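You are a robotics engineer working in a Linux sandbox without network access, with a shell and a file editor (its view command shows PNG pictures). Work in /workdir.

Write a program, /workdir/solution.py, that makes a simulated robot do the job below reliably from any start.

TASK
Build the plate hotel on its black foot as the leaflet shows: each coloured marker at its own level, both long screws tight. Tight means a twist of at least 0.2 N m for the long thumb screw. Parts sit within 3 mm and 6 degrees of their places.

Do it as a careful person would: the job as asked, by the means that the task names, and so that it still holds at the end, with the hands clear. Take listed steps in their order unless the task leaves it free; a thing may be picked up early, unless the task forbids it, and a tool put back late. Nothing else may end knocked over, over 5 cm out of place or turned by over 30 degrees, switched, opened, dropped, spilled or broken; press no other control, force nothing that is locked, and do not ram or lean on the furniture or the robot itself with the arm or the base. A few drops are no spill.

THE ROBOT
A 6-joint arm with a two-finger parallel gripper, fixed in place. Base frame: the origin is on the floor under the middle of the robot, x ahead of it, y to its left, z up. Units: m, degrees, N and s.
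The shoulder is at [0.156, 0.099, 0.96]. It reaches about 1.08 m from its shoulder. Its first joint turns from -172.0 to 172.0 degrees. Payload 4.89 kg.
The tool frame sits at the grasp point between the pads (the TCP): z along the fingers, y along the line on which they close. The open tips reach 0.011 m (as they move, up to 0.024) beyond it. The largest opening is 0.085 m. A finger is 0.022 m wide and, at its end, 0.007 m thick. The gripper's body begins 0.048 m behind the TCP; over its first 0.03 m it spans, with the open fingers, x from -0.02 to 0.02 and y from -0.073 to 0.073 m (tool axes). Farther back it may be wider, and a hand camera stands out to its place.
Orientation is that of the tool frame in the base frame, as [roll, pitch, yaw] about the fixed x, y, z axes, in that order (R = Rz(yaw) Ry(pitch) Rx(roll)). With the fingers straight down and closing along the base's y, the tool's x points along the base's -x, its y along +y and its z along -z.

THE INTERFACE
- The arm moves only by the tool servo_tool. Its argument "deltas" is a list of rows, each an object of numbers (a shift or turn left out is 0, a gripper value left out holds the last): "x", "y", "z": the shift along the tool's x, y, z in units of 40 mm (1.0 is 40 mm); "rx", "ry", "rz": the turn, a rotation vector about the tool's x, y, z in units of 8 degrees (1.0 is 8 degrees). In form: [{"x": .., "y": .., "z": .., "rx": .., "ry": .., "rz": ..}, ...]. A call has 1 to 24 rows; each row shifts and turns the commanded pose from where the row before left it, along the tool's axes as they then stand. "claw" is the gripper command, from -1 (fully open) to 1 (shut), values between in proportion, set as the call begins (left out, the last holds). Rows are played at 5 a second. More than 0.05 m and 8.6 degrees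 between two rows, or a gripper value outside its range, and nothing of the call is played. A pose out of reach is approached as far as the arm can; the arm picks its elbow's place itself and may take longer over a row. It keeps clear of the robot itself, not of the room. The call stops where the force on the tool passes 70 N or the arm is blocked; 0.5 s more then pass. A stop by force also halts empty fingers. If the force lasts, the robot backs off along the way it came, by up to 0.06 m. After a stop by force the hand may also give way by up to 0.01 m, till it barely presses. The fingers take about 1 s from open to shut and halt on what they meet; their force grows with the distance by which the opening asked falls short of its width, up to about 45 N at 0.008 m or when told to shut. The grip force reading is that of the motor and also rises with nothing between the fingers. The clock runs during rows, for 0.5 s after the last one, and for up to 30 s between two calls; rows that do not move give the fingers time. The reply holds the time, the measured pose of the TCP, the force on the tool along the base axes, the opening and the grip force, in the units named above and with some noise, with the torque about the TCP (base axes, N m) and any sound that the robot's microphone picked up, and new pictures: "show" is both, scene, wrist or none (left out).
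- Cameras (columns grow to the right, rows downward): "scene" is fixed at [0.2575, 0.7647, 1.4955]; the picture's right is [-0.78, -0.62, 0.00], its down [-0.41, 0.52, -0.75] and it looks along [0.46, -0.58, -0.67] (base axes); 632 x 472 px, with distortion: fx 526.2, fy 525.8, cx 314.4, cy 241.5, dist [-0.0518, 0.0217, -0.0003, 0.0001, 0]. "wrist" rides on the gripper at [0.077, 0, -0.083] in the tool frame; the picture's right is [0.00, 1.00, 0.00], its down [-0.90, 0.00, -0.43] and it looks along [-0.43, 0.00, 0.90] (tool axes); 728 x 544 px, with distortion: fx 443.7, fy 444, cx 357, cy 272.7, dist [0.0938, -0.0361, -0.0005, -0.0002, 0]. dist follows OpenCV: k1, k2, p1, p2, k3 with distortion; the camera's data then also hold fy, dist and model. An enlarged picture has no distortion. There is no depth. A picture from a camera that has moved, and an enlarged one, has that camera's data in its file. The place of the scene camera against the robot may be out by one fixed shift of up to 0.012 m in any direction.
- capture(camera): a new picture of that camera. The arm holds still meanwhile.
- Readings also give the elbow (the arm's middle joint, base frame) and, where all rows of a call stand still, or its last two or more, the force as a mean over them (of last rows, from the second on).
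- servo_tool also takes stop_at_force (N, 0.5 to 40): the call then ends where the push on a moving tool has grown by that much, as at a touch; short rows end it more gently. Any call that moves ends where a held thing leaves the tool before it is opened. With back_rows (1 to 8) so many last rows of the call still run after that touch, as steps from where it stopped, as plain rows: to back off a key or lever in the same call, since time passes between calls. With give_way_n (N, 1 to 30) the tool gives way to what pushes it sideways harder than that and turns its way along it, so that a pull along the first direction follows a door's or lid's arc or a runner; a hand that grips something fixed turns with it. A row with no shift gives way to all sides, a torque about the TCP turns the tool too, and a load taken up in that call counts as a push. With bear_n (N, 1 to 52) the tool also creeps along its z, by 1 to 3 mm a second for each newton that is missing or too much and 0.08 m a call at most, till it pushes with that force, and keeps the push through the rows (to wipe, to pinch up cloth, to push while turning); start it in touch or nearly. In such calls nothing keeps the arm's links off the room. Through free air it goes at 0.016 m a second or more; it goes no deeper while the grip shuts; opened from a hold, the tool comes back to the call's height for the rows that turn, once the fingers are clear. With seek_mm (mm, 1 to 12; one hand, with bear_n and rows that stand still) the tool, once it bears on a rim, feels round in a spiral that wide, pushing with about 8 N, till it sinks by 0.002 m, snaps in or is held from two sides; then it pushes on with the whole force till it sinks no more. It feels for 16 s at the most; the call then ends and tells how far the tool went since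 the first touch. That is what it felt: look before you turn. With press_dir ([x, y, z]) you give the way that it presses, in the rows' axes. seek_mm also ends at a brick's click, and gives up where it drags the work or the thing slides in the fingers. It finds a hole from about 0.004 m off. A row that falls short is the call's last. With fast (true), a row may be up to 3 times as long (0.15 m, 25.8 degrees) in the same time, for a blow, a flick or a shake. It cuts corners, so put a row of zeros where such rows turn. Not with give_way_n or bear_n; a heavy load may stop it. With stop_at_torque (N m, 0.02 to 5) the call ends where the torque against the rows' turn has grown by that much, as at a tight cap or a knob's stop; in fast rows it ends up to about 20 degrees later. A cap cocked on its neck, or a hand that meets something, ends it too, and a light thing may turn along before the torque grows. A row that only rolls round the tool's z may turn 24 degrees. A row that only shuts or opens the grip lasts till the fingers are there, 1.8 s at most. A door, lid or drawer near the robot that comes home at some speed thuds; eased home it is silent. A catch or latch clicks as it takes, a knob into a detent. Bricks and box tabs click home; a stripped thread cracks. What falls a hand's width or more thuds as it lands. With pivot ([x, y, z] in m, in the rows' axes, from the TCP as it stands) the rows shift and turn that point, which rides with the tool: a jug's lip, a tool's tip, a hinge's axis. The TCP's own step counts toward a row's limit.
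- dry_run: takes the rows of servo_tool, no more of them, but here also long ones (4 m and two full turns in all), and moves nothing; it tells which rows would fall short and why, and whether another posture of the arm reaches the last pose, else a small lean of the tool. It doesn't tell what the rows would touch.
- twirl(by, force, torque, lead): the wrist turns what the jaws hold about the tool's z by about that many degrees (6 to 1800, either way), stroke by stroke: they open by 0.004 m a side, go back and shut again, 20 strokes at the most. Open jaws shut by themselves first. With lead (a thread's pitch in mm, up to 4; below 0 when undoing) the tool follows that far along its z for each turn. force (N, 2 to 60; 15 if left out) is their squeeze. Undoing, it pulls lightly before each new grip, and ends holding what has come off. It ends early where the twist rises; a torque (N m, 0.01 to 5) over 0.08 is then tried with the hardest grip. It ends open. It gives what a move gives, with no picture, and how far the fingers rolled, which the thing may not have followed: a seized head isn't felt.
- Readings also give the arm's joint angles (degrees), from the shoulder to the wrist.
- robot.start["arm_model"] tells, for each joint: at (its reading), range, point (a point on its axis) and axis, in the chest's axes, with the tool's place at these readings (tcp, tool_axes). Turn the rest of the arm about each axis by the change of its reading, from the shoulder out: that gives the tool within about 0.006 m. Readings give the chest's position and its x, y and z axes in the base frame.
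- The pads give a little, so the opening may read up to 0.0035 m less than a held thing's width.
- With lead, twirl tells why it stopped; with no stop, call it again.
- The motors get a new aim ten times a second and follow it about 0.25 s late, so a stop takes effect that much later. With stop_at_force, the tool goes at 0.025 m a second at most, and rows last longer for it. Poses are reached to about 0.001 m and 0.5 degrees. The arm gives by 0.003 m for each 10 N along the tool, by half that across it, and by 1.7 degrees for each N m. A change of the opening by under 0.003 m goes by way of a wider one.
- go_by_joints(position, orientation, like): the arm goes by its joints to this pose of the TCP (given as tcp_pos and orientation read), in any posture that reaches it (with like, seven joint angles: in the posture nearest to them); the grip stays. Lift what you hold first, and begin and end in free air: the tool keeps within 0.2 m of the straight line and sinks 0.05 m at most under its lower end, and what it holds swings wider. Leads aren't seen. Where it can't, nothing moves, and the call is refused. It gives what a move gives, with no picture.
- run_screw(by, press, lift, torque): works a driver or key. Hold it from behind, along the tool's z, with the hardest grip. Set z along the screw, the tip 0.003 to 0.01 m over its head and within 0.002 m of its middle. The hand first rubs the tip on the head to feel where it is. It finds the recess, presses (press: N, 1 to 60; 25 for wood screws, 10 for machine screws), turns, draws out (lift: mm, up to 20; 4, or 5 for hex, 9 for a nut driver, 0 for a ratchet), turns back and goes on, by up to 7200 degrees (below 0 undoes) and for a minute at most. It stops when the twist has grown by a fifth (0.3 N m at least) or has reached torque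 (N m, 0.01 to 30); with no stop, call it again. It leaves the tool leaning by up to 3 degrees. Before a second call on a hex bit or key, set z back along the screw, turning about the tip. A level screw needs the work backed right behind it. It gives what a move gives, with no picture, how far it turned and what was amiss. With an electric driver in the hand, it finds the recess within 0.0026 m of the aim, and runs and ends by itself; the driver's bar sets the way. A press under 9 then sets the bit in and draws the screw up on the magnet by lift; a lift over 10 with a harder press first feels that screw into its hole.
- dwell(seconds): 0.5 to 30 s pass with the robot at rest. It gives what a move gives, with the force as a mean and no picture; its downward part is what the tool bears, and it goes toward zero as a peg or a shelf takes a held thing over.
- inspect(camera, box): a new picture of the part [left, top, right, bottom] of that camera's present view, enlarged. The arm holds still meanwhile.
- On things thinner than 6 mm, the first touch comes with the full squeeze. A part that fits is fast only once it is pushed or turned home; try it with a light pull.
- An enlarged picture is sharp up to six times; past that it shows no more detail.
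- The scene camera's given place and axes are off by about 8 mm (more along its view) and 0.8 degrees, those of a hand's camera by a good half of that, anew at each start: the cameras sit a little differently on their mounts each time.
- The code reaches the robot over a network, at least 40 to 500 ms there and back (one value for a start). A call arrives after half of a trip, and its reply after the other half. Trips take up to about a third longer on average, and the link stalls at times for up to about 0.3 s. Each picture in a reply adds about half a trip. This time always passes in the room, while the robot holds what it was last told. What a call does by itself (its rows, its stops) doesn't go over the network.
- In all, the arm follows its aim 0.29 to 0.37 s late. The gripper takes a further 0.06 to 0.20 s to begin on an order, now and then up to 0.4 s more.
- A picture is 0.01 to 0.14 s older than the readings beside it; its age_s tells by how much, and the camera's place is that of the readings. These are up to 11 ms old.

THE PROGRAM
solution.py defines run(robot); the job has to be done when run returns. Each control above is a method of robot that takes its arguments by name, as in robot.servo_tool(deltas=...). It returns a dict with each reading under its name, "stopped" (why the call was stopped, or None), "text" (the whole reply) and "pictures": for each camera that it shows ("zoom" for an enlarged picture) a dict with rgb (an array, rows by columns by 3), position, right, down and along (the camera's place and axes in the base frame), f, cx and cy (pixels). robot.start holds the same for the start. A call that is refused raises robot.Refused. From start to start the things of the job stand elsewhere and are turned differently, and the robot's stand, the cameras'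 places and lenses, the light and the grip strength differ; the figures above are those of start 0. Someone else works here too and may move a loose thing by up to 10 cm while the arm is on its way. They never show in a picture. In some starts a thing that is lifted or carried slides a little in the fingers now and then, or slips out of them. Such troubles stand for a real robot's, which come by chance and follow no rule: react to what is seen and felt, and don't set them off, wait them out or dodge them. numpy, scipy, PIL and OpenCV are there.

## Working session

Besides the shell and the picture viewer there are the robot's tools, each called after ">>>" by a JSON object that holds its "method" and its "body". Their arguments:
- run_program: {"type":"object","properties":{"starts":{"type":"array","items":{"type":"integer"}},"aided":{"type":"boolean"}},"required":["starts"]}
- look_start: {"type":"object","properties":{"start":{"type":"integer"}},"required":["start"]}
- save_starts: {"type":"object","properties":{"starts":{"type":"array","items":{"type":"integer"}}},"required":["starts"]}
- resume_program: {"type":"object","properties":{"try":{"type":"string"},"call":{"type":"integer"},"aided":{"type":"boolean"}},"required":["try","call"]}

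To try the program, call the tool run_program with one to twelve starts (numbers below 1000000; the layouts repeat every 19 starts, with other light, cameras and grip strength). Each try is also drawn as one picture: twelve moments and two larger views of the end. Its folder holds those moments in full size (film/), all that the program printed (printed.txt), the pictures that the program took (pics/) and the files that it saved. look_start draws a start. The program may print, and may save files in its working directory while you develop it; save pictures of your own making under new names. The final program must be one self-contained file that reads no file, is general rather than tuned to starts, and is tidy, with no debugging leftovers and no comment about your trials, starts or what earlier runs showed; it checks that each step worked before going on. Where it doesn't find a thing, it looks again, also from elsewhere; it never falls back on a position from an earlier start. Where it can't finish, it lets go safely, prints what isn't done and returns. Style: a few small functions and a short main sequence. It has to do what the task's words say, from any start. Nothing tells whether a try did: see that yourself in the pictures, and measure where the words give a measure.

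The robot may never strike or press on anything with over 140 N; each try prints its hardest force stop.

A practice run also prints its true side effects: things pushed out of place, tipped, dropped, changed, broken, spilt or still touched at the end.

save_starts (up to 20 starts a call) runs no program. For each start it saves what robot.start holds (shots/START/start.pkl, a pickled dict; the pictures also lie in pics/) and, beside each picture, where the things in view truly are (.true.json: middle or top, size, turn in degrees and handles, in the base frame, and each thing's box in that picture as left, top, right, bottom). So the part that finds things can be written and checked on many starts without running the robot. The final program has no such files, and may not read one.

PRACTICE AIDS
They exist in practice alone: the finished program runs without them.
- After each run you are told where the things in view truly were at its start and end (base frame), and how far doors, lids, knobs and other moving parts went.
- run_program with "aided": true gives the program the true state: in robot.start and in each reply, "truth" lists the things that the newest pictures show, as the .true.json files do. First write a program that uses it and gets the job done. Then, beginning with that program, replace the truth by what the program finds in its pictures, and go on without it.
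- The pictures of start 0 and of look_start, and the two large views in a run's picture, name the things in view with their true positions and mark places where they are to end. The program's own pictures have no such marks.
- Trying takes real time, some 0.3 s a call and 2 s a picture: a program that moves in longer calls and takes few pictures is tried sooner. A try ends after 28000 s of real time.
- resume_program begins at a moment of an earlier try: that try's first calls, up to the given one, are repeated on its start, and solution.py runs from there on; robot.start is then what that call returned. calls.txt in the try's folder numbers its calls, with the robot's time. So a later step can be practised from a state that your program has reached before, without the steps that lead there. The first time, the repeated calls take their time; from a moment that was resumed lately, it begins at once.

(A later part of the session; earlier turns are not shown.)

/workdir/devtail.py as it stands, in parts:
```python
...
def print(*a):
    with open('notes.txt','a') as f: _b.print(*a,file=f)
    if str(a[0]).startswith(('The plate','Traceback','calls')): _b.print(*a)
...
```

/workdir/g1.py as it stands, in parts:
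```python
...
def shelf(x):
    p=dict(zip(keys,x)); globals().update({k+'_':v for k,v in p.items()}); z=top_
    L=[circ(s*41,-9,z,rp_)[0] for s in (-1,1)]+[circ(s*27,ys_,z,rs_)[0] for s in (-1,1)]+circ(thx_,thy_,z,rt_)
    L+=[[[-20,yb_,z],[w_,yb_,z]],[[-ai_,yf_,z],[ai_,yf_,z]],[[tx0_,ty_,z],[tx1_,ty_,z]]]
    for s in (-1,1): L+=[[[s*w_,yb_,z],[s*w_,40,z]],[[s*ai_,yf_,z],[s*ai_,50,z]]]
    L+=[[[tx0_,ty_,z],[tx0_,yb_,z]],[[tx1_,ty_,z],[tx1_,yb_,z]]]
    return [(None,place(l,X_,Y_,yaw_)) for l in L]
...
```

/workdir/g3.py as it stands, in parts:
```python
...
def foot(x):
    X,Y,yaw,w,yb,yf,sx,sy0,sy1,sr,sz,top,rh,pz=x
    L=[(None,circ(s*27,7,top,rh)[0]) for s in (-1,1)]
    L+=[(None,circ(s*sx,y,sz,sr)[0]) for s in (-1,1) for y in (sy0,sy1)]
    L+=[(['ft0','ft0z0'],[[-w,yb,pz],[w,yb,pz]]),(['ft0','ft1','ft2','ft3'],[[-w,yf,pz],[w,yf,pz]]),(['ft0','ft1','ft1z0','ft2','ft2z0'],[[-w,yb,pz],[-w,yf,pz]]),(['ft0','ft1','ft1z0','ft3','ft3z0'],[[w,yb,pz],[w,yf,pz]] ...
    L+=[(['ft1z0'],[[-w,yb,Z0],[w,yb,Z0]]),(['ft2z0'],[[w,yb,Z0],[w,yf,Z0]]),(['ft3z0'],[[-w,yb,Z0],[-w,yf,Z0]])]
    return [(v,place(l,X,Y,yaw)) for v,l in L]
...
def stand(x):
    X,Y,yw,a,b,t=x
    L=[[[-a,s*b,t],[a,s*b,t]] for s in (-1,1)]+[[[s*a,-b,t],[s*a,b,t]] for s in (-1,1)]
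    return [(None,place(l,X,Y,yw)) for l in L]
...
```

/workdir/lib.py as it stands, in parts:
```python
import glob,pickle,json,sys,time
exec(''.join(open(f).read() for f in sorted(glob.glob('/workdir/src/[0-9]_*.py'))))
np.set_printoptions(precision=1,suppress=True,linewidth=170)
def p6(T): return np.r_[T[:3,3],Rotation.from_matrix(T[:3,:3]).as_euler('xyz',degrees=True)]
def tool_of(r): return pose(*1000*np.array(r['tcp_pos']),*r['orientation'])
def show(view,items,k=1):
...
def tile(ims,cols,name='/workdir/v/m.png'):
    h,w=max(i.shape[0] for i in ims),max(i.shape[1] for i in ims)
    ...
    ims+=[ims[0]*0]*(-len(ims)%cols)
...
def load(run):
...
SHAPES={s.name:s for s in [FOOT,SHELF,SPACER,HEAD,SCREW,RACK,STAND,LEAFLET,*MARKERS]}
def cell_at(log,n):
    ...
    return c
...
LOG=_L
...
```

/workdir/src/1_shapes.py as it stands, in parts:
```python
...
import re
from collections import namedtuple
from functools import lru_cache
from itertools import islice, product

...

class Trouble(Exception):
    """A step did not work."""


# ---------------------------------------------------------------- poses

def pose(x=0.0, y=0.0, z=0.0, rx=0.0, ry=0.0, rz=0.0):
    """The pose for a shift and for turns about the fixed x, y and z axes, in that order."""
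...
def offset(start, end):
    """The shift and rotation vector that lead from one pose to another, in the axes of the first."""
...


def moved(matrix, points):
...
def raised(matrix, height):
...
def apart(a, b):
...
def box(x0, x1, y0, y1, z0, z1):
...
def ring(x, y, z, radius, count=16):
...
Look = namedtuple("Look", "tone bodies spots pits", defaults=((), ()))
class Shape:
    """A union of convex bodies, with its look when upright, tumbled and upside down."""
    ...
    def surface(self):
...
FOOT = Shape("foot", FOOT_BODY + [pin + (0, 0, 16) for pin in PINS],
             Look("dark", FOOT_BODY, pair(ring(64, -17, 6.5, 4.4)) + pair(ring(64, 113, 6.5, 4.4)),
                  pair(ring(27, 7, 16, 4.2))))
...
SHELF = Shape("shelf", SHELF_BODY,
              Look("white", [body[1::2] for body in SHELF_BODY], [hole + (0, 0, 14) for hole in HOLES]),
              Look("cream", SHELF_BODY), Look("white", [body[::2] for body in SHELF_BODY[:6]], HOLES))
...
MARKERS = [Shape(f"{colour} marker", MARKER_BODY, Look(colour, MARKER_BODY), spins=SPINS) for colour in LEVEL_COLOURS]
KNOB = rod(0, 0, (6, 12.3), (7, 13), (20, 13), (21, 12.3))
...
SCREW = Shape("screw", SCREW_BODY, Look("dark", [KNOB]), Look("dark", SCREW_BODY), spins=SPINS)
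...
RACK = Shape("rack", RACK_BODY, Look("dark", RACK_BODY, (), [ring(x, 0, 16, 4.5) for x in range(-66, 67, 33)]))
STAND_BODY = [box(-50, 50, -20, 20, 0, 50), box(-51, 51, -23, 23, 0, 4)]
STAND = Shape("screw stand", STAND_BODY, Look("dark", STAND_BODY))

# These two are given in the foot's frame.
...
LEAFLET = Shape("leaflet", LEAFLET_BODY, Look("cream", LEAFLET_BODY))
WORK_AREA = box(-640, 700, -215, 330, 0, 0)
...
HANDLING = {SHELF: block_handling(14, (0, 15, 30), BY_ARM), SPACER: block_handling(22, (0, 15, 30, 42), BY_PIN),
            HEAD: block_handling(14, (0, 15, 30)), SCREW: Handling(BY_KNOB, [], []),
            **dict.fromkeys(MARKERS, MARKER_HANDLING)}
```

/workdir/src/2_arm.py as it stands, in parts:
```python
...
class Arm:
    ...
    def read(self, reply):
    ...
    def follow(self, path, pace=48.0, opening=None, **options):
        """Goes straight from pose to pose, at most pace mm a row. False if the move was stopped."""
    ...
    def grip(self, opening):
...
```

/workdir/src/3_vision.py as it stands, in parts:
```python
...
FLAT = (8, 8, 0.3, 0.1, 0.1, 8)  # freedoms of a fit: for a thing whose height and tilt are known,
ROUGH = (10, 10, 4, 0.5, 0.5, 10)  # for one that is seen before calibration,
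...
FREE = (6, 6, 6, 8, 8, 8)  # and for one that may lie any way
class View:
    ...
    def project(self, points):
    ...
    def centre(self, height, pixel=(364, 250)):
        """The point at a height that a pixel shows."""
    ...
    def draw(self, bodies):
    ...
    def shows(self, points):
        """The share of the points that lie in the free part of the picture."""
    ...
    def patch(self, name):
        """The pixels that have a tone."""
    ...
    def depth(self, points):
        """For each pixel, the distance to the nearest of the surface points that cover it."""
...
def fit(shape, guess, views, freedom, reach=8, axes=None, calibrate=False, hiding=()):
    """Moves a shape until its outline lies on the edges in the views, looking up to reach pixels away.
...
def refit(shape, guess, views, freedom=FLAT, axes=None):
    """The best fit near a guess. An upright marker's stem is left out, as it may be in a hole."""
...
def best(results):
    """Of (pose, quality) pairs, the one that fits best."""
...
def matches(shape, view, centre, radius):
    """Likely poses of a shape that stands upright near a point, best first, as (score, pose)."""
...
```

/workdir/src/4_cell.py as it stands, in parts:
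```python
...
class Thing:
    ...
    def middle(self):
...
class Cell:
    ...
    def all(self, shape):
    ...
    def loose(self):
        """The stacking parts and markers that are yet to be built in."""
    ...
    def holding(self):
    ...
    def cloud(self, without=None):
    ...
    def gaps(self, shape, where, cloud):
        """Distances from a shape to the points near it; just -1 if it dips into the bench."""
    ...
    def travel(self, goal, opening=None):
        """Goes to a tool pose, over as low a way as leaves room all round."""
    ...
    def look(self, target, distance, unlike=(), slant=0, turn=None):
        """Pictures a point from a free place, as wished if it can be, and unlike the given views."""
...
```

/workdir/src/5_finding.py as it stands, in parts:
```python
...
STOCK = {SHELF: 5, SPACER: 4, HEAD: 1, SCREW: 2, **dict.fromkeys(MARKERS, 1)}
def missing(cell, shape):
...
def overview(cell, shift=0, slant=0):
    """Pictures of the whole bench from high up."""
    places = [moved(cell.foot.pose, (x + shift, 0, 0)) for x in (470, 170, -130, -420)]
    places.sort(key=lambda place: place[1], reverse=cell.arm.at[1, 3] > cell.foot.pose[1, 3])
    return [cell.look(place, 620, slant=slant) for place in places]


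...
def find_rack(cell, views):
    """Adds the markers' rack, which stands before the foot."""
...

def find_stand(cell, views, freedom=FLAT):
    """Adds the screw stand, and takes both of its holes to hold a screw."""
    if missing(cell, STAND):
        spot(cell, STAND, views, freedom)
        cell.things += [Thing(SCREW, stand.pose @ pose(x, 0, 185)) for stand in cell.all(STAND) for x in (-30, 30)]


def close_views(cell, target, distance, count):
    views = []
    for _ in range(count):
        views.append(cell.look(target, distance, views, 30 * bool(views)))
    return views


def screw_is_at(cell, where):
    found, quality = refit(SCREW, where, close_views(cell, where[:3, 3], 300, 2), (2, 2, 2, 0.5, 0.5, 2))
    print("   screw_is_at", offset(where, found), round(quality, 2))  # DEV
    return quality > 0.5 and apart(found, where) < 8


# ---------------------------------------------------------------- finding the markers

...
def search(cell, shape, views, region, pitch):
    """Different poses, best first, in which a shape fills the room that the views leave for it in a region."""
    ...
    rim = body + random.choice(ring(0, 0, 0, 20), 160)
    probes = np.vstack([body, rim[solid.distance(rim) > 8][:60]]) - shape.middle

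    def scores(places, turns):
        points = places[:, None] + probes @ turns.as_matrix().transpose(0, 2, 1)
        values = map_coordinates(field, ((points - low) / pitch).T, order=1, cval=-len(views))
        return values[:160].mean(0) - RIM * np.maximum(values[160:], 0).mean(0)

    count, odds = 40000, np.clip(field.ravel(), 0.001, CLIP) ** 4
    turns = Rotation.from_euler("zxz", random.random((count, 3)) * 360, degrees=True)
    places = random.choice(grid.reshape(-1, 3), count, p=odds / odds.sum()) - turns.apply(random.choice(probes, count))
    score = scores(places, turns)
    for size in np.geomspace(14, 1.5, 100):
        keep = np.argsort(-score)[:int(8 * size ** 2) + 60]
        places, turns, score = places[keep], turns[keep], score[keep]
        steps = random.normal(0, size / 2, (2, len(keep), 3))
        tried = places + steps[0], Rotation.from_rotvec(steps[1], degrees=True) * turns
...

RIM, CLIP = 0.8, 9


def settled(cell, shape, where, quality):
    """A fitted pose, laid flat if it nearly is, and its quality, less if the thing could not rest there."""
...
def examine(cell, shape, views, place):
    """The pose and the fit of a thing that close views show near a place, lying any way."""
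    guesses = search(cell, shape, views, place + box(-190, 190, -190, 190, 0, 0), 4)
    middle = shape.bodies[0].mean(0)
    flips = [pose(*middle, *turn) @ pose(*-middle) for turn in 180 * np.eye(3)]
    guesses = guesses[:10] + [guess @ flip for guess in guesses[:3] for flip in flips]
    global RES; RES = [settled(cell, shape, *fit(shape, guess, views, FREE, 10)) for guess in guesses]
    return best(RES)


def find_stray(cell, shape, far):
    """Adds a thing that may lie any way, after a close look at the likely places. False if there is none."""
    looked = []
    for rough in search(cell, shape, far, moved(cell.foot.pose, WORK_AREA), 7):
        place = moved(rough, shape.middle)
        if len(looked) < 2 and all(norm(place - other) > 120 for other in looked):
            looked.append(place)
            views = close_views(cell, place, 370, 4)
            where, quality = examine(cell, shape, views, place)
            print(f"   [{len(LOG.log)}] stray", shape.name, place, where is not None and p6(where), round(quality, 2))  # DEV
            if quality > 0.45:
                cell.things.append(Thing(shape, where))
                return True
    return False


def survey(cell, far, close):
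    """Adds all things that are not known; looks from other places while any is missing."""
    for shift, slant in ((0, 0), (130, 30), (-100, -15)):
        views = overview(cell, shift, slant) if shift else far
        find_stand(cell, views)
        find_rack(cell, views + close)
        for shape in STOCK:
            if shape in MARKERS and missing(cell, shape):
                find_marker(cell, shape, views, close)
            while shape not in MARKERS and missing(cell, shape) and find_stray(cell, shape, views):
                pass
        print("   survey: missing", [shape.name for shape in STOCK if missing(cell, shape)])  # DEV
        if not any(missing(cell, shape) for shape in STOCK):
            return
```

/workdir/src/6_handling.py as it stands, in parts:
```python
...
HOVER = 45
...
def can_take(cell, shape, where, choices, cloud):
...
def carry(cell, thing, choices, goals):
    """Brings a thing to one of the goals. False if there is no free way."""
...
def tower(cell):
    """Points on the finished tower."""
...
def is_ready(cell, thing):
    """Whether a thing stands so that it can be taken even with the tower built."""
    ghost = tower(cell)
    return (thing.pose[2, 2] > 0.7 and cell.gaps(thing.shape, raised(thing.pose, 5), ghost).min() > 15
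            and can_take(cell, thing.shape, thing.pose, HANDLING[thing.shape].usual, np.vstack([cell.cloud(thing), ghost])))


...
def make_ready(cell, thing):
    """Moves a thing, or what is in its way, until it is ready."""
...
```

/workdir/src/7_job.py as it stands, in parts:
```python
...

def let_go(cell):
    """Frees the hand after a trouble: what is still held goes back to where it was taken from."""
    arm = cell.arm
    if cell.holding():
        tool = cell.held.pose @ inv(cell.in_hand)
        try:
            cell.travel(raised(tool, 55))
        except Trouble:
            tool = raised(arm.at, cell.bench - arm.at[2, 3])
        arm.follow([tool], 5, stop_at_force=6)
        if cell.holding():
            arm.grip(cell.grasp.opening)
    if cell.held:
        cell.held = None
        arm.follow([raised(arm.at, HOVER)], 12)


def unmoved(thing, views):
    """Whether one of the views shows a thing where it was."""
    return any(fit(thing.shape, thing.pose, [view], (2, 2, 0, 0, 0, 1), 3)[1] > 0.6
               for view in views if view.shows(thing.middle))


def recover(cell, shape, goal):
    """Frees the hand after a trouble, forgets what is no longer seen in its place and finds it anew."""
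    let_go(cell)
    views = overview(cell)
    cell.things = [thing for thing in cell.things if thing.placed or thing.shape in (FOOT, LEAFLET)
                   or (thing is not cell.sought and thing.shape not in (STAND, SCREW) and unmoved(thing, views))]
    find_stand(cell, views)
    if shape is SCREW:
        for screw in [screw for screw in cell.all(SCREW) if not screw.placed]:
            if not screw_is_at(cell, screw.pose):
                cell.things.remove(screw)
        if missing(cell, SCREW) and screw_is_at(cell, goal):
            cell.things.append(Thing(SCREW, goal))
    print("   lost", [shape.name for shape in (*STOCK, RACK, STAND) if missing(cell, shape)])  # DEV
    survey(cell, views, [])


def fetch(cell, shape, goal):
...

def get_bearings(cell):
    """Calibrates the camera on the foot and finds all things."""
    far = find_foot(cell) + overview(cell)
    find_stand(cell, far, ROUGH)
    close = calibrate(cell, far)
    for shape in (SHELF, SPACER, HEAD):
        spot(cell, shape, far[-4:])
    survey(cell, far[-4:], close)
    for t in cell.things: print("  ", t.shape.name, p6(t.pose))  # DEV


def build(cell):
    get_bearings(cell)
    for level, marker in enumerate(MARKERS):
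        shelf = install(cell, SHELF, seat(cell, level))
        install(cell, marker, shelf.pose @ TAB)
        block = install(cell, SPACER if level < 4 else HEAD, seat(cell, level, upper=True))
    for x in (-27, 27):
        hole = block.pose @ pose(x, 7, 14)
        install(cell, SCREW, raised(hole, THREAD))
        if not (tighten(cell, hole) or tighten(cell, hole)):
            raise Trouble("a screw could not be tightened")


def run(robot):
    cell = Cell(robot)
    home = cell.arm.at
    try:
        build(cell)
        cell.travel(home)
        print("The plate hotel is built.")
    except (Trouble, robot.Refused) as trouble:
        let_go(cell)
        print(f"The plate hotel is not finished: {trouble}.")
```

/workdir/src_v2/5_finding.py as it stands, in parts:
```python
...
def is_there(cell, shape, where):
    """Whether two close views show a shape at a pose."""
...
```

```bash
cd /workdir; cat o1.txt o2.txt; pgrep -af python | head
```

```text
019_start209 [[23], [26], [28], [31]] [np.float64(0.0), np.float64(0.97), np.float64(0.06), np.float64(0.0), np.float64(0.0)]
019_start210 [[27], [32], [28], [32]] [np.float64(0.0), np.float64(1.0), np.float64(0.0), np.float64(0.0), np.float64(0.0)]
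019_start211 [[639], [35], [630], [31]] [np.float64(0.0), np.float64(1.0), np.float64(0.0), np.float64(0.0), np.float64(0.0)]
019_start212 [[25], [29], [29], [32]] [np.float64(0.0), np.float64(1.0), np.float64(0.53), np.float64(0.0), np.float64(0.0)]
019_start213 [[25], [28], [28], [31]] [np.float64(0.0), np.float64(0.0), np.float64(0.0), np.float64(0.0), np.float64(1.0)]
019_start218 [[24], [29], [28], [32]] [np.float64(0.0), np.float64(0.0), np.float64(0.0), np.float64(0.0), np.float64(1.0)]
019_start220 [[26], [30], [28], [32]] [np.float64(0.0), np.float64(1.0), np.float64(0.0), np.float64(0.0), np.float64(0.0)]
019_start222 [[30], [33], [29], [32]] [np.float64(0.0), np.float64(1.0), np.float64(0.34), np.float64(0.0), np.float64(0.0)]
019_start223 [[17], [], [29], []] [np.float64(0.0), np.float64(0.0), np.float64(0.24), np.float64(0.0), np.float64(0.0)]
017_start190 [[24], [28], [27], [32]] [np.float64(0.0), np.float64(0.0), np.float64(0.0), np.float64(0.0), np.float64(1.0)]
017_start191 [[25], [30], [28], [32]] [np.float64(0.0), np.float64(0.0), np.float64(0.0), np.float64(0.0), np.float64(1.0)]
Traceback (most recent call last):
  File "/workdir/t6.py", line 7, in <module>
    k=[i for i,e in enumerate(log) if e['state'] and e['state']['bench']!=740][0]
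      ~~~~~~~~~~~~~~~~~~~~~~~~~~~~~~~~~~~~~~~~~~~~~~~~~~~~~~~~~~~~~~~~~~~~~~~~^^^
IndexError: list index out of range
```

```bash
cd /workdir; tail -3 o1.txt; cat > t7.py <<'E'
from lib import *
ims=[]
for run in sys.argv[1:]:
    run=run.split('/')[-1]
    log,es,mk=load(run)
    k=[i for i,e in enumerate(log) if e['state'] and e['state']['bench']!=740][0]
    V=[mk(i) for i,(m,e) in enumerate(es) if m<=k][-8:]
    c=cell_at(log,k+1); c.things=[t for t in c.things if t.shape in (FOOT,LEAFLET)]
    find_rack(c,V); T=c.foot.pose@pose(0,-122); w,q=refit(RACK,T,V); w2,q2=fit(RACK,T,V,FLAT,3)
    print(run,[p6(inv(T)@t.pose) for t in c.all(RACK)],p6(inv(T)@w),round(q,2),round(q2,2),[round(float(v.shows(moved(T,RACK.corners))),1) for v in V],flush=True)
    ims+=[cv2.resize(show(v,[(RACK,T)]),None,fx=.55,fy=.55,interpolation=cv2.INTER_AREA) for v in V[4:]]
tile(ims,4)
E
python3 t7.py 019_start211 019_start218 019_start225 019_start209
```

```text
019_start222 [[30], [33], [29], [32]] [np.float64(0.0), np.float64(1.0), np.float64(0.34), np.float64(0.0), np.float64(0.0)]
019_start223 [[17], [], [29], []] [np.float64(0.0), np.float64(0.0), np.float64(0.24), np.float64(0.0), np.float64(0.0)]
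019_start225 [[], [], [], []] [np.float64(0.0), np.float64(1.0), np.float64(0.19), np.float64(0.0), np.float64(0.0)]
019_start211 [array([   1.3,    7.8,   -0.4,   -0. ,    0. , -179.9])] [ 1.3  7.8 -0.4 -0.  -0.   0.1] 0.7 0.27 [0.5, 1.0, 1.0, 0.5, 1.0, 0.5, 0.9, 1.0]
019_start218 [array([  6.3,  16.8,   0.2,   0. ,   0. , 175.8])] [ 6.1 13.6  0.1  0.  -0.  -1.4] 0.35 0.07 [0.5, 1.0, 1.0, 0.5, 1.0, 0.6, 1.0, 1.0]
019_start225 [array([ -0.1,   0.2,  -0.1,  -0. ,  -0. , 180. ])] [-0.1  0.2 -0.1  0.   0.  -0. ] 0.84 0.84 [0.5, 1.0, 1.0, 0.0, 1.0, 0.5, 1.0, 1.0]
019_start209 [array([  -0. ,    0.1,   -0.1,   -0. ,   -0. , -180. ])] [-0.   0.1 -0.1  0.   0.   0. ] 0.82 0.82 [0.5, 1.0, 1.0, 0.4, 1.0, 0.5, 1.0, 1.0]
```

View /workdir/v/m.png

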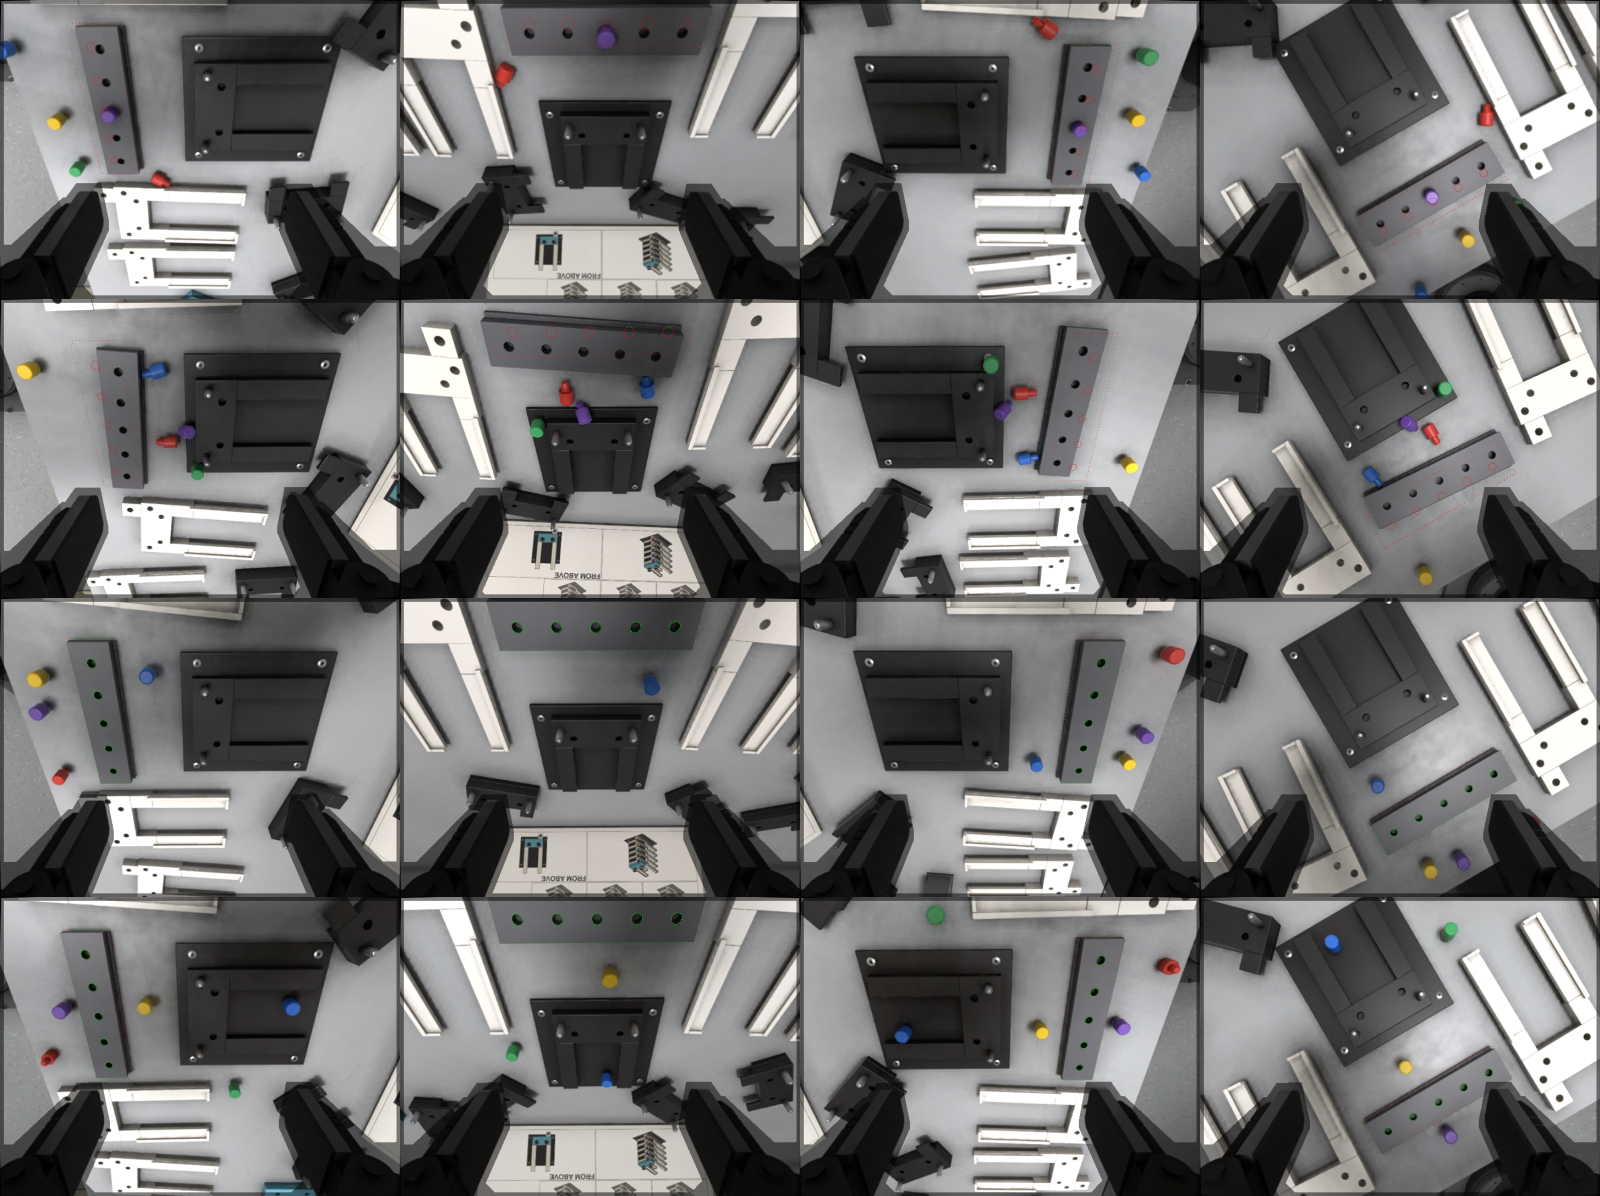

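```bash
cd /workdir; cat > t6.py <<'E'
from lib import *
KN=[KNOB+(x,0,185) for x in (-30,30)]
S2=Shape("screw stand", STAND_BODY+KN, Look("dark", KN))
for run in sys.argv[1:]:
    run=run.split('/')[-1]
    log,es,mk=load(run)
    ks=[i for i,e in enumerate(log) if e['state'] and e['state']['bench']!=740]
    if not ks: continue
    k=ks[0]
    V=[mk(i) for i,(m,e) in enumerate(es) if m<=k]
    P=[1000*np.array(t['centre']) for v in V for t in v.e['truth'] if 'screw' in t['name']][0]
    out=[]; t0=time.time()
    for kk,far,fr in ((es[len(V)-5][0]+1,V[:-4],ROUGH),(k+1,V[-8:-4],FLAT)):
        c=cell_at(log,kk); R=[]
        for v in far:
            for s,g in matches(S2,v,v.centre(c.bench),400)[:3]:
                w,q=fit(S2,g,[v],fr,10); R.append((w,q*v.shows(moved(w,np.vstack(KN))),s))
        good=lambda w: norm((w[:3,3]-P)[:2])<40 and norm((w[:3,3]-P)[:2])>22
        out.append('true %.2f (%.2f) false %.2f (%.2f)'%(*max([(q,s) for w,q,s in R if good(w)],default=(0,0)),*max([(q,s) for w,q,s in R if not good(w)],default=(0,0))))
    print(run,out,round(time.time()-t0),flush=True)
E
pkill -f t6.py; (OMP_NUM_THREADS=1 python3 t6.py runs/019_start2[01]* runs/017_start19[0367] > o1.txt 2>&1 &); OMP_NUM_THREADS=1 python3 t6.py runs/019_start22* runs/017_start20[0125] > o2.txt 2>&1; sleep 20; cat o1.txt o2.txt
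```

```text
019_start209 ['true 1.00 (1.21) false 0.57 (1.08)', 'true 1.00 (1.18) false 0.55 (1.06)'] 8
019_start210 ['true 1.00 (1.14) false 0.40 (1.05)', 'true 1.00 (1.16) false 0.44 (1.02)'] 7
019_start211 ['true 1.00 (1.27) false 0.51 (0.86)', 'true 1.00 (1.24) false 0.40 (0.93)'] 7
019_start212 ['true 1.00 (1.29) false 0.36 (1.00)', 'true 1.00 (1.30) false 0.55 (1.02)'] 7
019_start213 ['true 1.00 (1.40) false 0.36 (0.93)', 'true 1.00 (1.38) false 0.55 (0.99)'] 6
019_start218 ['true 1.00 (1.19) false 0.64 (0.98)', 'true 1.00 (1.17) false 0.41 (0.97)'] 8
017_start190 ['true 1.00 (1.23) false 0.75 (1.02)', 'true 1.00 (1.23) false 0.74 (1.01)'] 7
017_start193 ['true 1.00 (1.12) false 0.62 (0.85)', 'true 1.00 (1.14) false 0.59 (0.96)'] 7
017_start196 ['true 0.00 (0.00) false 0.57 (0.96)', 'true 0.00 (0.00) false 0.38 (1.03)'] 6
017_start197 ['true 0.94 (1.01) false 0.65 (1.04)', 'true 1.00 (1.27) false 0.36 (0.99)'] 7
019_start220 ['true 1.00 (1.25) false 0.74 (1.10)', 'true 1.00 (1.24) false 0.75 (1.09)'] 8
019_start222 ['true 1.00 (1.39) false 0.65 (1.01)', 'true 1.00 (1.37) false 0.61 (0.99)'] 7
019_start223 ['true 0.00 (0.00) false 0.42 (0.93)', 'true 0.00 (0.00) false 0.34 (1.02)'] 7
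019_start225 ['true 0.00 (0.00) false 0.70 (1.00)', 'true 0.00 (0.00) false 0.68 (1.00)'] 7
019_start226 ['true 0.00 (0.00) false 0.36 (0.95)', 'true 0.00 (0.00) false 0.36 (0.96)'] 7
019_start227 ['true 0.00 (0.00) false 0.54 (0.87)', 'true 0.00 (0.00) false 0.47 (0.98)'] 7
017_start200 ['true 1.00 (1.34) false 0.68 (1.10)', 'true 1.00 (1.34) false 0.69 (1.09)'] 7
017_start201 ['true 0.88 (1.35) false 0.41 (1.04)', 'true 0.88 (1.33) false 0.39 (1.05)'] 7
017_start202 ['true 0.61 (1.17) false 1.00 (1.25)', 'true 1.00 (1.25) false 0.36 (1.01)'] 7
017_start205 ['true 0.97 (1.29) false 0.64 (1.07)', 'true 1.00 (1.28) false 0.60 (1.08)'] 7
```

```bash
cd /workdir; cat > t6.py <<'E'
from lib import *
KN=[KNOB+(x,0,185) for x in (-30,30)]
S2=Shape("screw stand", STAND_BODY, Look("dark", KN))
S3=Shape("screw stand", STAND_BODY, Look("dark", KN+STAND_BODY,(),[ring(x,0,50,3.5) for x in (-30,30)][:0]))
for run in sys.argv[1:]:
    run=run.split('/')[-1]
    log,es,mk=load(run)
    ks=[i for i,e in enumerate(log) if e['state'] and e['state']['bench']!=740]
    if not ks: continue
    k=ks[0]
    V=[mk(i) for i,(m,e) in enumerate(es) if m<=k]
    P=[1000*np.array(t['centre']) for v in V for t in v.e['truth'] if 'screw' in t['name']][0]
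    out=[]; t0=time.time()
    for kk,far,fr in ((es[len(V)-5][0]+1,V[:-4],ROUGH),(k+1,V[-8:-4],FLAT)):
        c=cell_at(log,kk); R=[]
        for v in far:
          for j,S in enumerate((S2,STAND)):
            for i,(s,g) in enumerate(matches(S,v,v.centre(c.bench),400)[:6]):
                w,q=fit(S3,g,[v],fr,12); R.append((w,q*(v.shows(moved(w,STAND.corners))>.9),j*10+i))
        good=lambda w: norm((w[:3,3]-P)[:2])<42 and norm((w[:3,3]-P)[:2])>18
        out.append('true %.2f (%d) false %.2f (%d)'%(*max([(q,s) for w,q,s in R if good(w)],default=(0,0)),*max([(q,s) for w,q,s in R if not good(w)],default=(0,0))))
    print(run,out,round(time.time()-t0),flush=True)
E
(OMP_NUM_THREADS=1 python3 t6.py runs/019_start2[01]* runs/017_start19[0367] > o1.txt 2>&1 &); OMP_NUM_THREADS=1 python3 t6.py runs/019_start22* runs/017_start20[0125] > o2.txt 2>&1; sleep 20; cat o1.txt o2.txt
```

```text
019_start209 ['true 0.81 (14) false 0.47 (10)', 'true 0.81 (0) false 0.45 (5)'] 23
019_start210 ['true 0.84 (0) false 0.45 (12)', 'true 0.80 (13) false 0.69 (12)'] 19
019_start211 ['true 0.82 (0) false 0.57 (10)', 'true 0.72 (11) false 0.54 (11)'] 18
019_start212 ['true 0.83 (0) false 0.59 (10)', 'true 0.77 (0) false 0.55 (11)'] 18
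019_start213 ['true 0.93 (0) false 0.49 (10)', 'true 0.87 (12) false 0.47 (10)'] 19
019_start218 ['true 0.83 (0) false 0.54 (10)', 'true 0.84 (0) false 0.57 (10)'] 21
017_start190 ['true 0.88 (12) false 0.51 (10)', 'true 0.84 (12) false 0.48 (1)'] 19
017_start193 ['true 0.89 (0) false 0.62 (10)', 'true 0.77 (0) false 0.75 (12)'] 19
017_start196 ['true 0.25 (12) false 0.70 (13)', 'true 0.24 (12) false 0.67 (13)'] 19
017_start197 ['true 0.76 (1) false 0.51 (13)', 'true 0.82 (0) false 0.53 (15)'] 23
019_start220 ['true 0.87 (12) false 0.56 (13)', 'true 0.82 (0) false 0.57 (13)'] 23
019_start222 ['true 0.86 (13) false 0.69 (14)', 'true 0.73 (12) false 0.69 (11)'] 19
019_start223 ['true 0.22 (14) false 0.51 (12)', 'true 0.26 (14) false 0.54 (10)'] 18
019_start225 ['true 0.72 (13) false 0.59 (10)', 'true 0.73 (13) false 0.58 (10)'] 18
019_start226 ['true 0.15 (12) false 0.60 (12)', 'true 0.15 (12) false 0.68 (13)'] 19
019_start227 ['true 0.17 (13) false 0.53 (12)', 'true 0.19 (13) false 0.75 (14)'] 21
017_start200 ['true 0.89 (0) false 0.50 (10)', 'true 0.82 (11) false 0.46 (13)'] 20
017_start201 ['true 0.79 (0) false 0.59 (11)', 'true 0.77 (0) false 0.63 (11)'] 19
017_start202 ['true 0.89 (0) false 0.53 (11)', 'true 0.82 (0) false 0.72 (13)'] 20
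017_start205 ['true 0.88 (13) false 0.72 (12)', 'true 0.82 (0) false 0.68 (12)'] 23
```

```bash
cd /workdir; cp -r src src_v3; python3 - <<'E'
import re
def sub(f,a,b,n=1):
    p='/workdir/src/'+f; s=open(p).read(); assert s.count(a)>=1,(f,a); assert n!=1 or s.count(a)==1,(f,a,s.count(a)); open(p,'w').write(s.replace(a,b))
sub('1_shapes.py','''class Trouble(Exception):
    """A step did not work."""
''','''class Trouble(Exception):
    """A step did not work, and may be tried again."""


class Defeat(Exception):
    """The job cannot be finished."""
''')
sub('1_shapes.py','''STAND_BODY = [box(-50, 50, -20, 20, 0, 50), box(-51, 51, -23, 23, 0, 4)]
STAND = Shape("screw stand", STAND_BODY, Look("dark", STAND_BODY))
''','''SLOTS = [pose(x, 0, 185) for x in (-30, 30)]  # the screws' places in their stand, which is known by their knobs
STAND = Shape("screw stand", [box(-50, 50, -20, 20, 0, 50), box(-51, 51, -23, 23, 0, 4)],
              Look("dark", [moved(slot, KNOB) for slot in SLOTS]))
''')
sub('5_finding.py','''moved(cell.foot.pose, (x + shift, 0, 0))''','''moved(cell.foot.pose, (x + shift, 80, 0))''')
s=open('/workdir/src/5_finding.py').read()
a=s.index('def find_stand'); b=s.index('def close_views')
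s=s[:a]+'''def find_stand(cell, views, freedom=FLAT):
    """Adds the screw stand with both of its screws."""
    knobs = np.vstack(STAND.look.bodies)
    where, quality = best(fit(STAND, guess, [view], freedom, 10) for view in views if not cell.all(SCREW)
                          for _, guess in matches(STAND, view, view.centre(cell.bench), 400)[:4]
                          if view.shows(moved(guess, knobs)) > 0.85)
    if quality > 0.85:
        cell.things += [Thing(STAND, where)] + [Thing(SCREW, where @ slot) for slot in SLOTS]


'''+s[b:]
a=s.index('def screw_is_at'); b=s.index('# ---------------------------------------------------------------- finding the markers')
s=s[:a]+'''def is_there(cell, thing):
    """Whether a close look shows a screw or a marker where it is thought to be."""
    views = close_views(cell, thing.pose[:3, 3], 300, 2)
    where, quality = refit(thing.shape, thing.pose, views, (2, 2, 2, 0.5, 0.5, 2))
    print("   is_there", thing.shape.name, offset(thing.pose, where), round(quality, 2))  # DEV
    return quality > 0.5 and apart(where, thing.pose) < 6


'''+s[b:]
s=s.replace("RIM * np","0.8 * np").replace("0.001, CLIP)","0.001, None)").replace("\nRIM, CLIP = 0.8, 9\n","")
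s=s.replace('''    global RES; RES = [settled(cell, shape, *fit(shape, guess, views, FREE, 10)) for guess in guesses]
    return best(RES)
''','''    global RES; RES = [settled(cell, shape, *fit(shape, guess, views, FREE, 10)) for guess in guesses]; return best(RES)  # DEV
    return best(settled(cell, shape, *fit(shape, guess, views, FREE, 10)) for guess in guesses)
''')
a=s.index('def find_stray'); b=s.index('def survey')
s=s[:a]+'''def likely_places(cell, shape, far):
    """Where to look for a thing: first round where it was last known, then all over the bench."""
    if cell.sought and cell.sought.shape is shape:
        last = np.r_[cell.sought.middle[:2], cell.bench + 50]
        for rough in search(cell, shape, far, last + box(-260, 260, -260, 260, 0, 0), 6)[:1]:
            yield moved(rough, shape.middle)
        yield last
    for rough in search(cell, shape, far, moved(cell.foot.pose, WORK_AREA), 7):
        yield moved(rough, shape.middle)


def find_stray(cell, shape, far):
    """Adds a thing that may lie any way, after a close look at the likely places. False if there is none."""
    looked = []
    for place in likely_places(cell, shape, far):
        if len(looked) < 3 and all(norm(place - other) > 100 for other in looked):
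            looked.append(place)
            with suppress(Trouble):
                where, quality = examine(cell, shape, close_views(cell, place, 370, 4), place)
                print(f"   [{len(LOG.log)}] stray", shape.name, place, where is not None and p6(where), round(quality, 2))  # DEV
                if quality > (0.5 if shape.look.tone == "dark" else 0.62):
                    cell.things.append(Thing(shape, where))
                    return True
    return False


'''+s[b:]
open('/workdir/src/5_finding.py','w').write(s)
sub('1_shapes.py','from collections import namedtuple\n','from collections import namedtuple\nfrom contextlib import suppress\n')

sub('6_handling.py','''    """Whether a thing stands so that it can be taken even with the tower built."""
    ghost = tower(cell)
    return (thing.pose[2, 2] > 0.7 and cell.gaps(thing.shape, raised(thing.pose, 5), ghost).min() > 15
            and can_take(cell, thing.shape, thing.pose, HANDLING[thing.shape].usual, np.vstack([cell.cloud(thing), ghost])))
''','''    """Whether a thing stands upright, and so that it can be taken even with the tower built."""
    shape, where, ghost = thing.shape, thing.pose, tower(cell)
    upright = where[2, 2] > 0.7 if shape in MARKERS else where[2, 2] > 0.999 and where[2, 3] < cell.bench + 3
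    return (upright and cell.gaps(shape, raised(where, 5), ghost).min() > 15
            and can_take(cell, shape, where, HANDLING[shape].usual, np.vstack([cell.cloud(thing), ghost])))
''')
sub('6_handling.py','''            return


''','''            return


def clear_up(cell):
    """Makes all loose things ready, the uppermost first."""
    for thing in sorted(cell.loose(), key=lambda thing: -thing.middle[2]):
        make_ready(cell, thing)


''') if 0 else None
p='/workdir/src/6_handling.py'; s=open(p).read().rstrip('\n')+'''


def clear_up(cell):
    """Makes all loose things ready, the uppermost first."""
    for thing in sorted(cell.loose(), key=lambda thing: -thing.middle[2]):
        make_ready(cell, thing)


'''; open(p,'w').write(s)

p='/workdir/src/7_job.py'; s=open(p).read()
a=s.index('def let_go'); b=s.index('def get_bearings')
s=s[:a]+'''def let_go(cell):
    """Frees the hand after a trouble: what is still held goes back to where it was taken from."""
    arm = cell.arm
    if cell.holding():
        tool = cell.held.pose @ inv(cell.in_hand)
        try:
            cell.travel(raised(tool, 55))
        except Trouble:
            tool = raised(arm.at, cell.bench - arm.at[2, 3])
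        arm.follow([tool], 5, stop_at_force=6)
        if cell.holding():
            arm.grip(cell.grasp.opening)
    if cell.held:
        cell.held.pose, cell.held = arm.at @ cell.in_hand, None
        arm.follow([raised(arm.at, HOVER)], 12)


def unmoved(thing, views):
    """Whether one of the views shows a thing where it was."""
    return any(fit(thing.shape, thing.pose, [view], (2, 2, 0, 0, 0, 1), 3)[1] > 0.6
               for view in views if view.shows(thing.middle))


def check_screws(cell, goal):
    """Finds out anew whether there are screws in the stand and at a goal."""
    places = [stand.pose @ slot for stand in cell.all(STAND) for slot in SLOTS] + [goal]
    screws = [Thing(SCREW, where) for where in places]
    cell.things = [thing for thing in cell.things if thing.placed or thing.shape is not SCREW] + screws
    for screw in screws:
        if not is_there(cell, screw):
            cell.things.remove(screw)


def check_marker(cell):
    """Builds the uppermost marker in again if it has been knocked out; the lower ones are shut in."""
    top = max([cell.bench] + [shelf.pose[2, 3] for shelf in cell.all(SHELF) if shelf.placed])
    for marker in [thing for thing in cell.things if thing.shape in MARKERS and thing.placed]:
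        if marker.pose[2, 3] > top and not is_there(cell, marker):
            cell.things.remove(marker)
            install(cell, marker.shape, marker.pose)


def recover(cell, shape, goal):
    """Frees the hand after a trouble, forgets what is no longer seen in its place and finds it anew."""
    let_go(cell)
    views = overview(cell)
    cell.things = [thing for thing in cell.things if thing.placed or thing.shape in (FOOT, LEAFLET, STAND, SCREW)
                   or (thing is not cell.sought and unmoved(thing, views))]
    if shape is SCREW:
        check_screws(cell, goal)
    print("   lost", [shape.name for shape in (*STOCK, RACK, STAND) if missing(cell, shape)])  # DEV
    survey(cell, views, [])


def sits(thing, goal):
    """Whether a thing is at a goal already."""
    leeway = 9 if thing.shape in (SCREW, *MARKERS) else 2.5
    return any(norm(offset(thing.pose @ spin, goal)) < leeway for spin in thing.shape.spins)


def fetch(cell, shape, goal):
    """Brings the nearest free thing of a shape to a goal, and returns it."""
    things = sorted((thing for thing in cell.all(shape) if not thing.placed), key=lambda thing: apart(thing.pose, goal))
    for choices, thing in product(HANDLING[shape][:2], things):
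        if carry(cell, thing, choices, [goal]):
            thing.placed = True
            return thing
    raise Trouble(f"no {shape.name} was found that can be taken")


def install(cell, shape, goal):
    """Puts a thing of a shape in its place in the hotel; after a trouble, looks round and tries again."""
    done = None
    for attempt in range(8):
        try:
            if attempt:
                recover(cell, shape, goal)
            for thing in cell.all(shape):
                if sits(thing, goal):
                    done, thing.placed = thing, True
            clear_up(cell)
            if attempt:
                check_marker(cell)
            return done or fetch(cell, shape, goal)
        except Trouble as trouble:
            print(f"Looking again: {trouble}.")
    raise Defeat(f"a {shape.name} could not be put in its place")


'''+s[b:]
s=s.replace('raise Trouble("a screw could not be tightened")','raise Defeat("a screw could not be tightened")').replace('except (Trouble, robot.Refused) as trouble','except (Trouble, Defeat, robot.Refused) as trouble')
open(p,'w').write(s)
E
cat > t5.py <<'E'
import lib
from lib import *
cur=None
for k,(run,n,name,ps,T) in list(enumerate(pickle.load(open('far.pkl','rb'))))[eval(sys.argv[1])]:
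    if run!=cur: log,es,mk=load(run); cur=run
    c=cell_at(log,n); views=[mk(i) for i,(m,e) in enumerate(es) if m in ps]; sh=SHAPES[name]; t0=time.time()
    j=max(i for i in range(n) if log[i]['opening']<0.05 and log[i]['state']['in_hand'] is not None)
    while log[j-1]['opening']<0.004: j-=1
    c.sought=Thing(sh,tool_of(log[j])@log[j]['state']['in_hand']); L=[]
    for p in likely_places(c,sh,views):
        if all(norm(p-o)>100 for o in L): L.append(p)
        if len(L)==3 or min(norm((p-t[0])[:2]) for t in T)<70: break
    errs=[int(min(norm((p-t[0])[:2]) for t in T)) for p in L[:3]]
    print(k,run[-3:],n,name,T[0][1],errs,'hint',int(min(norm((c.sought.middle-t[0])[:2]) for t in T)),'%.0fs'%(time.time()-t0),'' if errs and errs[0]<70 else ('BAD',L[:1],T[0][0]),flush=True)
E
(OMP_NUM_THREADS=1 python3 t5.py 'slice(0,29)' > o1.txt 2>&1 &) ; OMP_NUM_THREADS=1 python3 t5.py 'slice(29,57)' > o2.txt 2>&1; sleep 15; cat o1.txt o2.txt | cut -c1-150
```

```text
0 209 215 spacer 56 [11] hint 99 2s 
1 209 311 shelf 0 [2] hint 116 2s 
2 209 340 shelf 178 [1] hint 239 2s 
3 209 406 spacer 0 [6] hint 199 2s 
4 210 212 spacer 45 [21] hint 119 2s 
5 210 254 shelf 13 [0] hint 122 1s 
6 210 340 spacer 3 [17] hint 113 2s 
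7 211 216 spacer 60 [16] hint 95 2s 
8 211 240 spacer 60 [16] hint 95 1s 
9 211 337 shelf 178 [2] hint 138 2s 
10 211 403 shelf 178 [61] hint 138 2s 
11 211 421 shelf 178 [1] hint 138 1s 
12 211 529 shelf 180 [0] hint 3 1s 
13 211 546 shelf 180 [41] hint 3 2s 
14 211 565 shelf 180 [50] hint 3 2s 
15 212 231 shelf 0 [582, 326, 1] hint 326 4s ('BAD', [array([993.5, 145.6, 837.8])], array([ 665., -335.,  749.]))
16 212 283 shelf 7 [1] hint 149 2s 
17 212 369 shelf 178 [2] hint 174 2s 
18 212 404 shelf 180 [275, 0] hint 0 1s ('BAD', [array([1018.6,  145.7,  842.5])], array([825., -51., 869.]))
19 212 429 shelf 180 [280, 0] hint 0 1s ('BAD', [array([1018.4,  152.7,  852.7])], array([825., -51., 869.]))
20 212 446 shelf 180 [54] hint 0 1s 
21 212 503 shelf 180 [1] hint 0 2s 
22 212 605 shelf 180 [469, 562] hint 469 3s ('BAD', [array([725.8, 410.3, 789.7])], array([824., -49., 869.]))
23 213 185 spacer 3 [14] hint 129 2s 
24 213 231 shelf 178 [1] hint 134 1s 
25 218 161 shelf 0 [1] hint 0 1s 
26 218 186 shelf 0 [1] hint 1 1s 
27 218 294 spacer 0 [1] hint 173 1s 
28 218 334 shelf 0 [1] hint 134 2s 
29 218 350 shelf 0 [2] hint 134 2s 
30 218 367 shelf 0 [1] hint 134 1s 
31 220 160 spacer 53 [3] hint 93 1s 
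32 220 180 spacer 53 [24] hint 93 2s 
33 220 248 spacer 46 [13] hint 230 1s 
34 220 291 spacer 41 [17] hint 237 1s 
35 220 361 shelf 90 [358, 109, 354] hint 109 3s ('BAD', [array([ 903.5, -314.2,  846.9])], array([747.,   8., 791.]))
36 220 385 shelf 90 [227, 109, 685] hint 109 4s ('BAD', [array([ 869.6, -183.2,  785.5])], array([747.,   8., 791.]))
37 220 401 shelf 90 [193, 109, 317] hint 109 3s ('BAD', [array([ 876.4, -135.9,  792.2])], array([747.,   8., 791.]))
38 222 50 spacer 90 [13] hint 26 2s 
39 222 249 spacer 0 [26] hint 161 2s 
40 222 290 shelf 0 [0] hint 252 2s 
41 222 350 spacer 0 [9] hint 136 2s 
42 223 195 spacer 0 [11] hint 148 2s 
43 223 280 spacer 3 [19] hint 127 1s 
44 223 354 spacer 0 [16] hint 64 1s 
45 225 132 spacer 0 [4] hint 106 1s 
46 225 211 spacer 20 [10] hint 142 1s 
47 225 325 shelf 0 [1] hint 150 2s 
48 225 404 spacer 90 [16] hint 248 1s 
49 225 441 spacer 90 [2] hint 55 1s 
50 225 474 spacer 90 [2] hint 20 1s 
51 226 236 shelf 171 [437, 252, 574] hint 252 3s ('BAD', [array([890. ,  80.6, 792.8])], array([ 503., -124.,  757.]))
52 226 278 shelf 171 [404, 252, 594] hint 252 3s ('BAD', [array([894.3, -21.4, 852. ])], array([ 503., -124.,  757.]))
53 227 154 shelf 42 [2] hint 33 1s 
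54 227 172 shelf 42 [2] hint 33 2s 
55 227 189 shelf 42 [1] hint 33 1s 
56 227 311 shelf 178 [0] hint 157 1s 
```

```bash
cd /workdir; cat > t8.py <<'E'
from lib import *
F=pickle.load(open('far.pkl','rb')); ims=[]
for k in eval(sys.argv[1]):
    run,n,name,ps,T=F[k]; log,es,mk=load(run); c=cell_at(log,n); views=[mk(i) for i,(m,e) in enumerate(es) if m in ps]
    alike = np.vstack([np.zeros(3)] + [t.surface() for t in c.things if t.shape.tumbled.tone == 'cream']); cloud=c.cloud()
    for v in views[1:3]:
        un=v.draw([moved(c.foot.pose, WORK_AREA)]) * (v.depth(alike) >= np.minimum(v.depth(cloud) + 5, 9000))
        im=show(v,[]); p=v.patch('cream'); im[p&(un>0)]=im[p&(un>0)]*(.3,.3,1); im[p&(un==0)]=im[p&(un==0)]*(.6,1,.6)
        cv2.polylines(im,[cv2.convexHull(v.project(moved(c.foot.pose,LEAFLET.corners)).astype(np.int32))],True,(255,0,0),1)
        cv2.circle(im,tuple(v.project(T[0][0]).astype(int).tolist()),5,(0,255,255),-1)
        ims.append(cv2.resize(im,None,fx=.6,fy=.6,interpolation=cv2.INTER_AREA))
tile(ims,4)
E
python3 t8.py '[15,18,35,36,51,52]'
```

```text
(no output)
```

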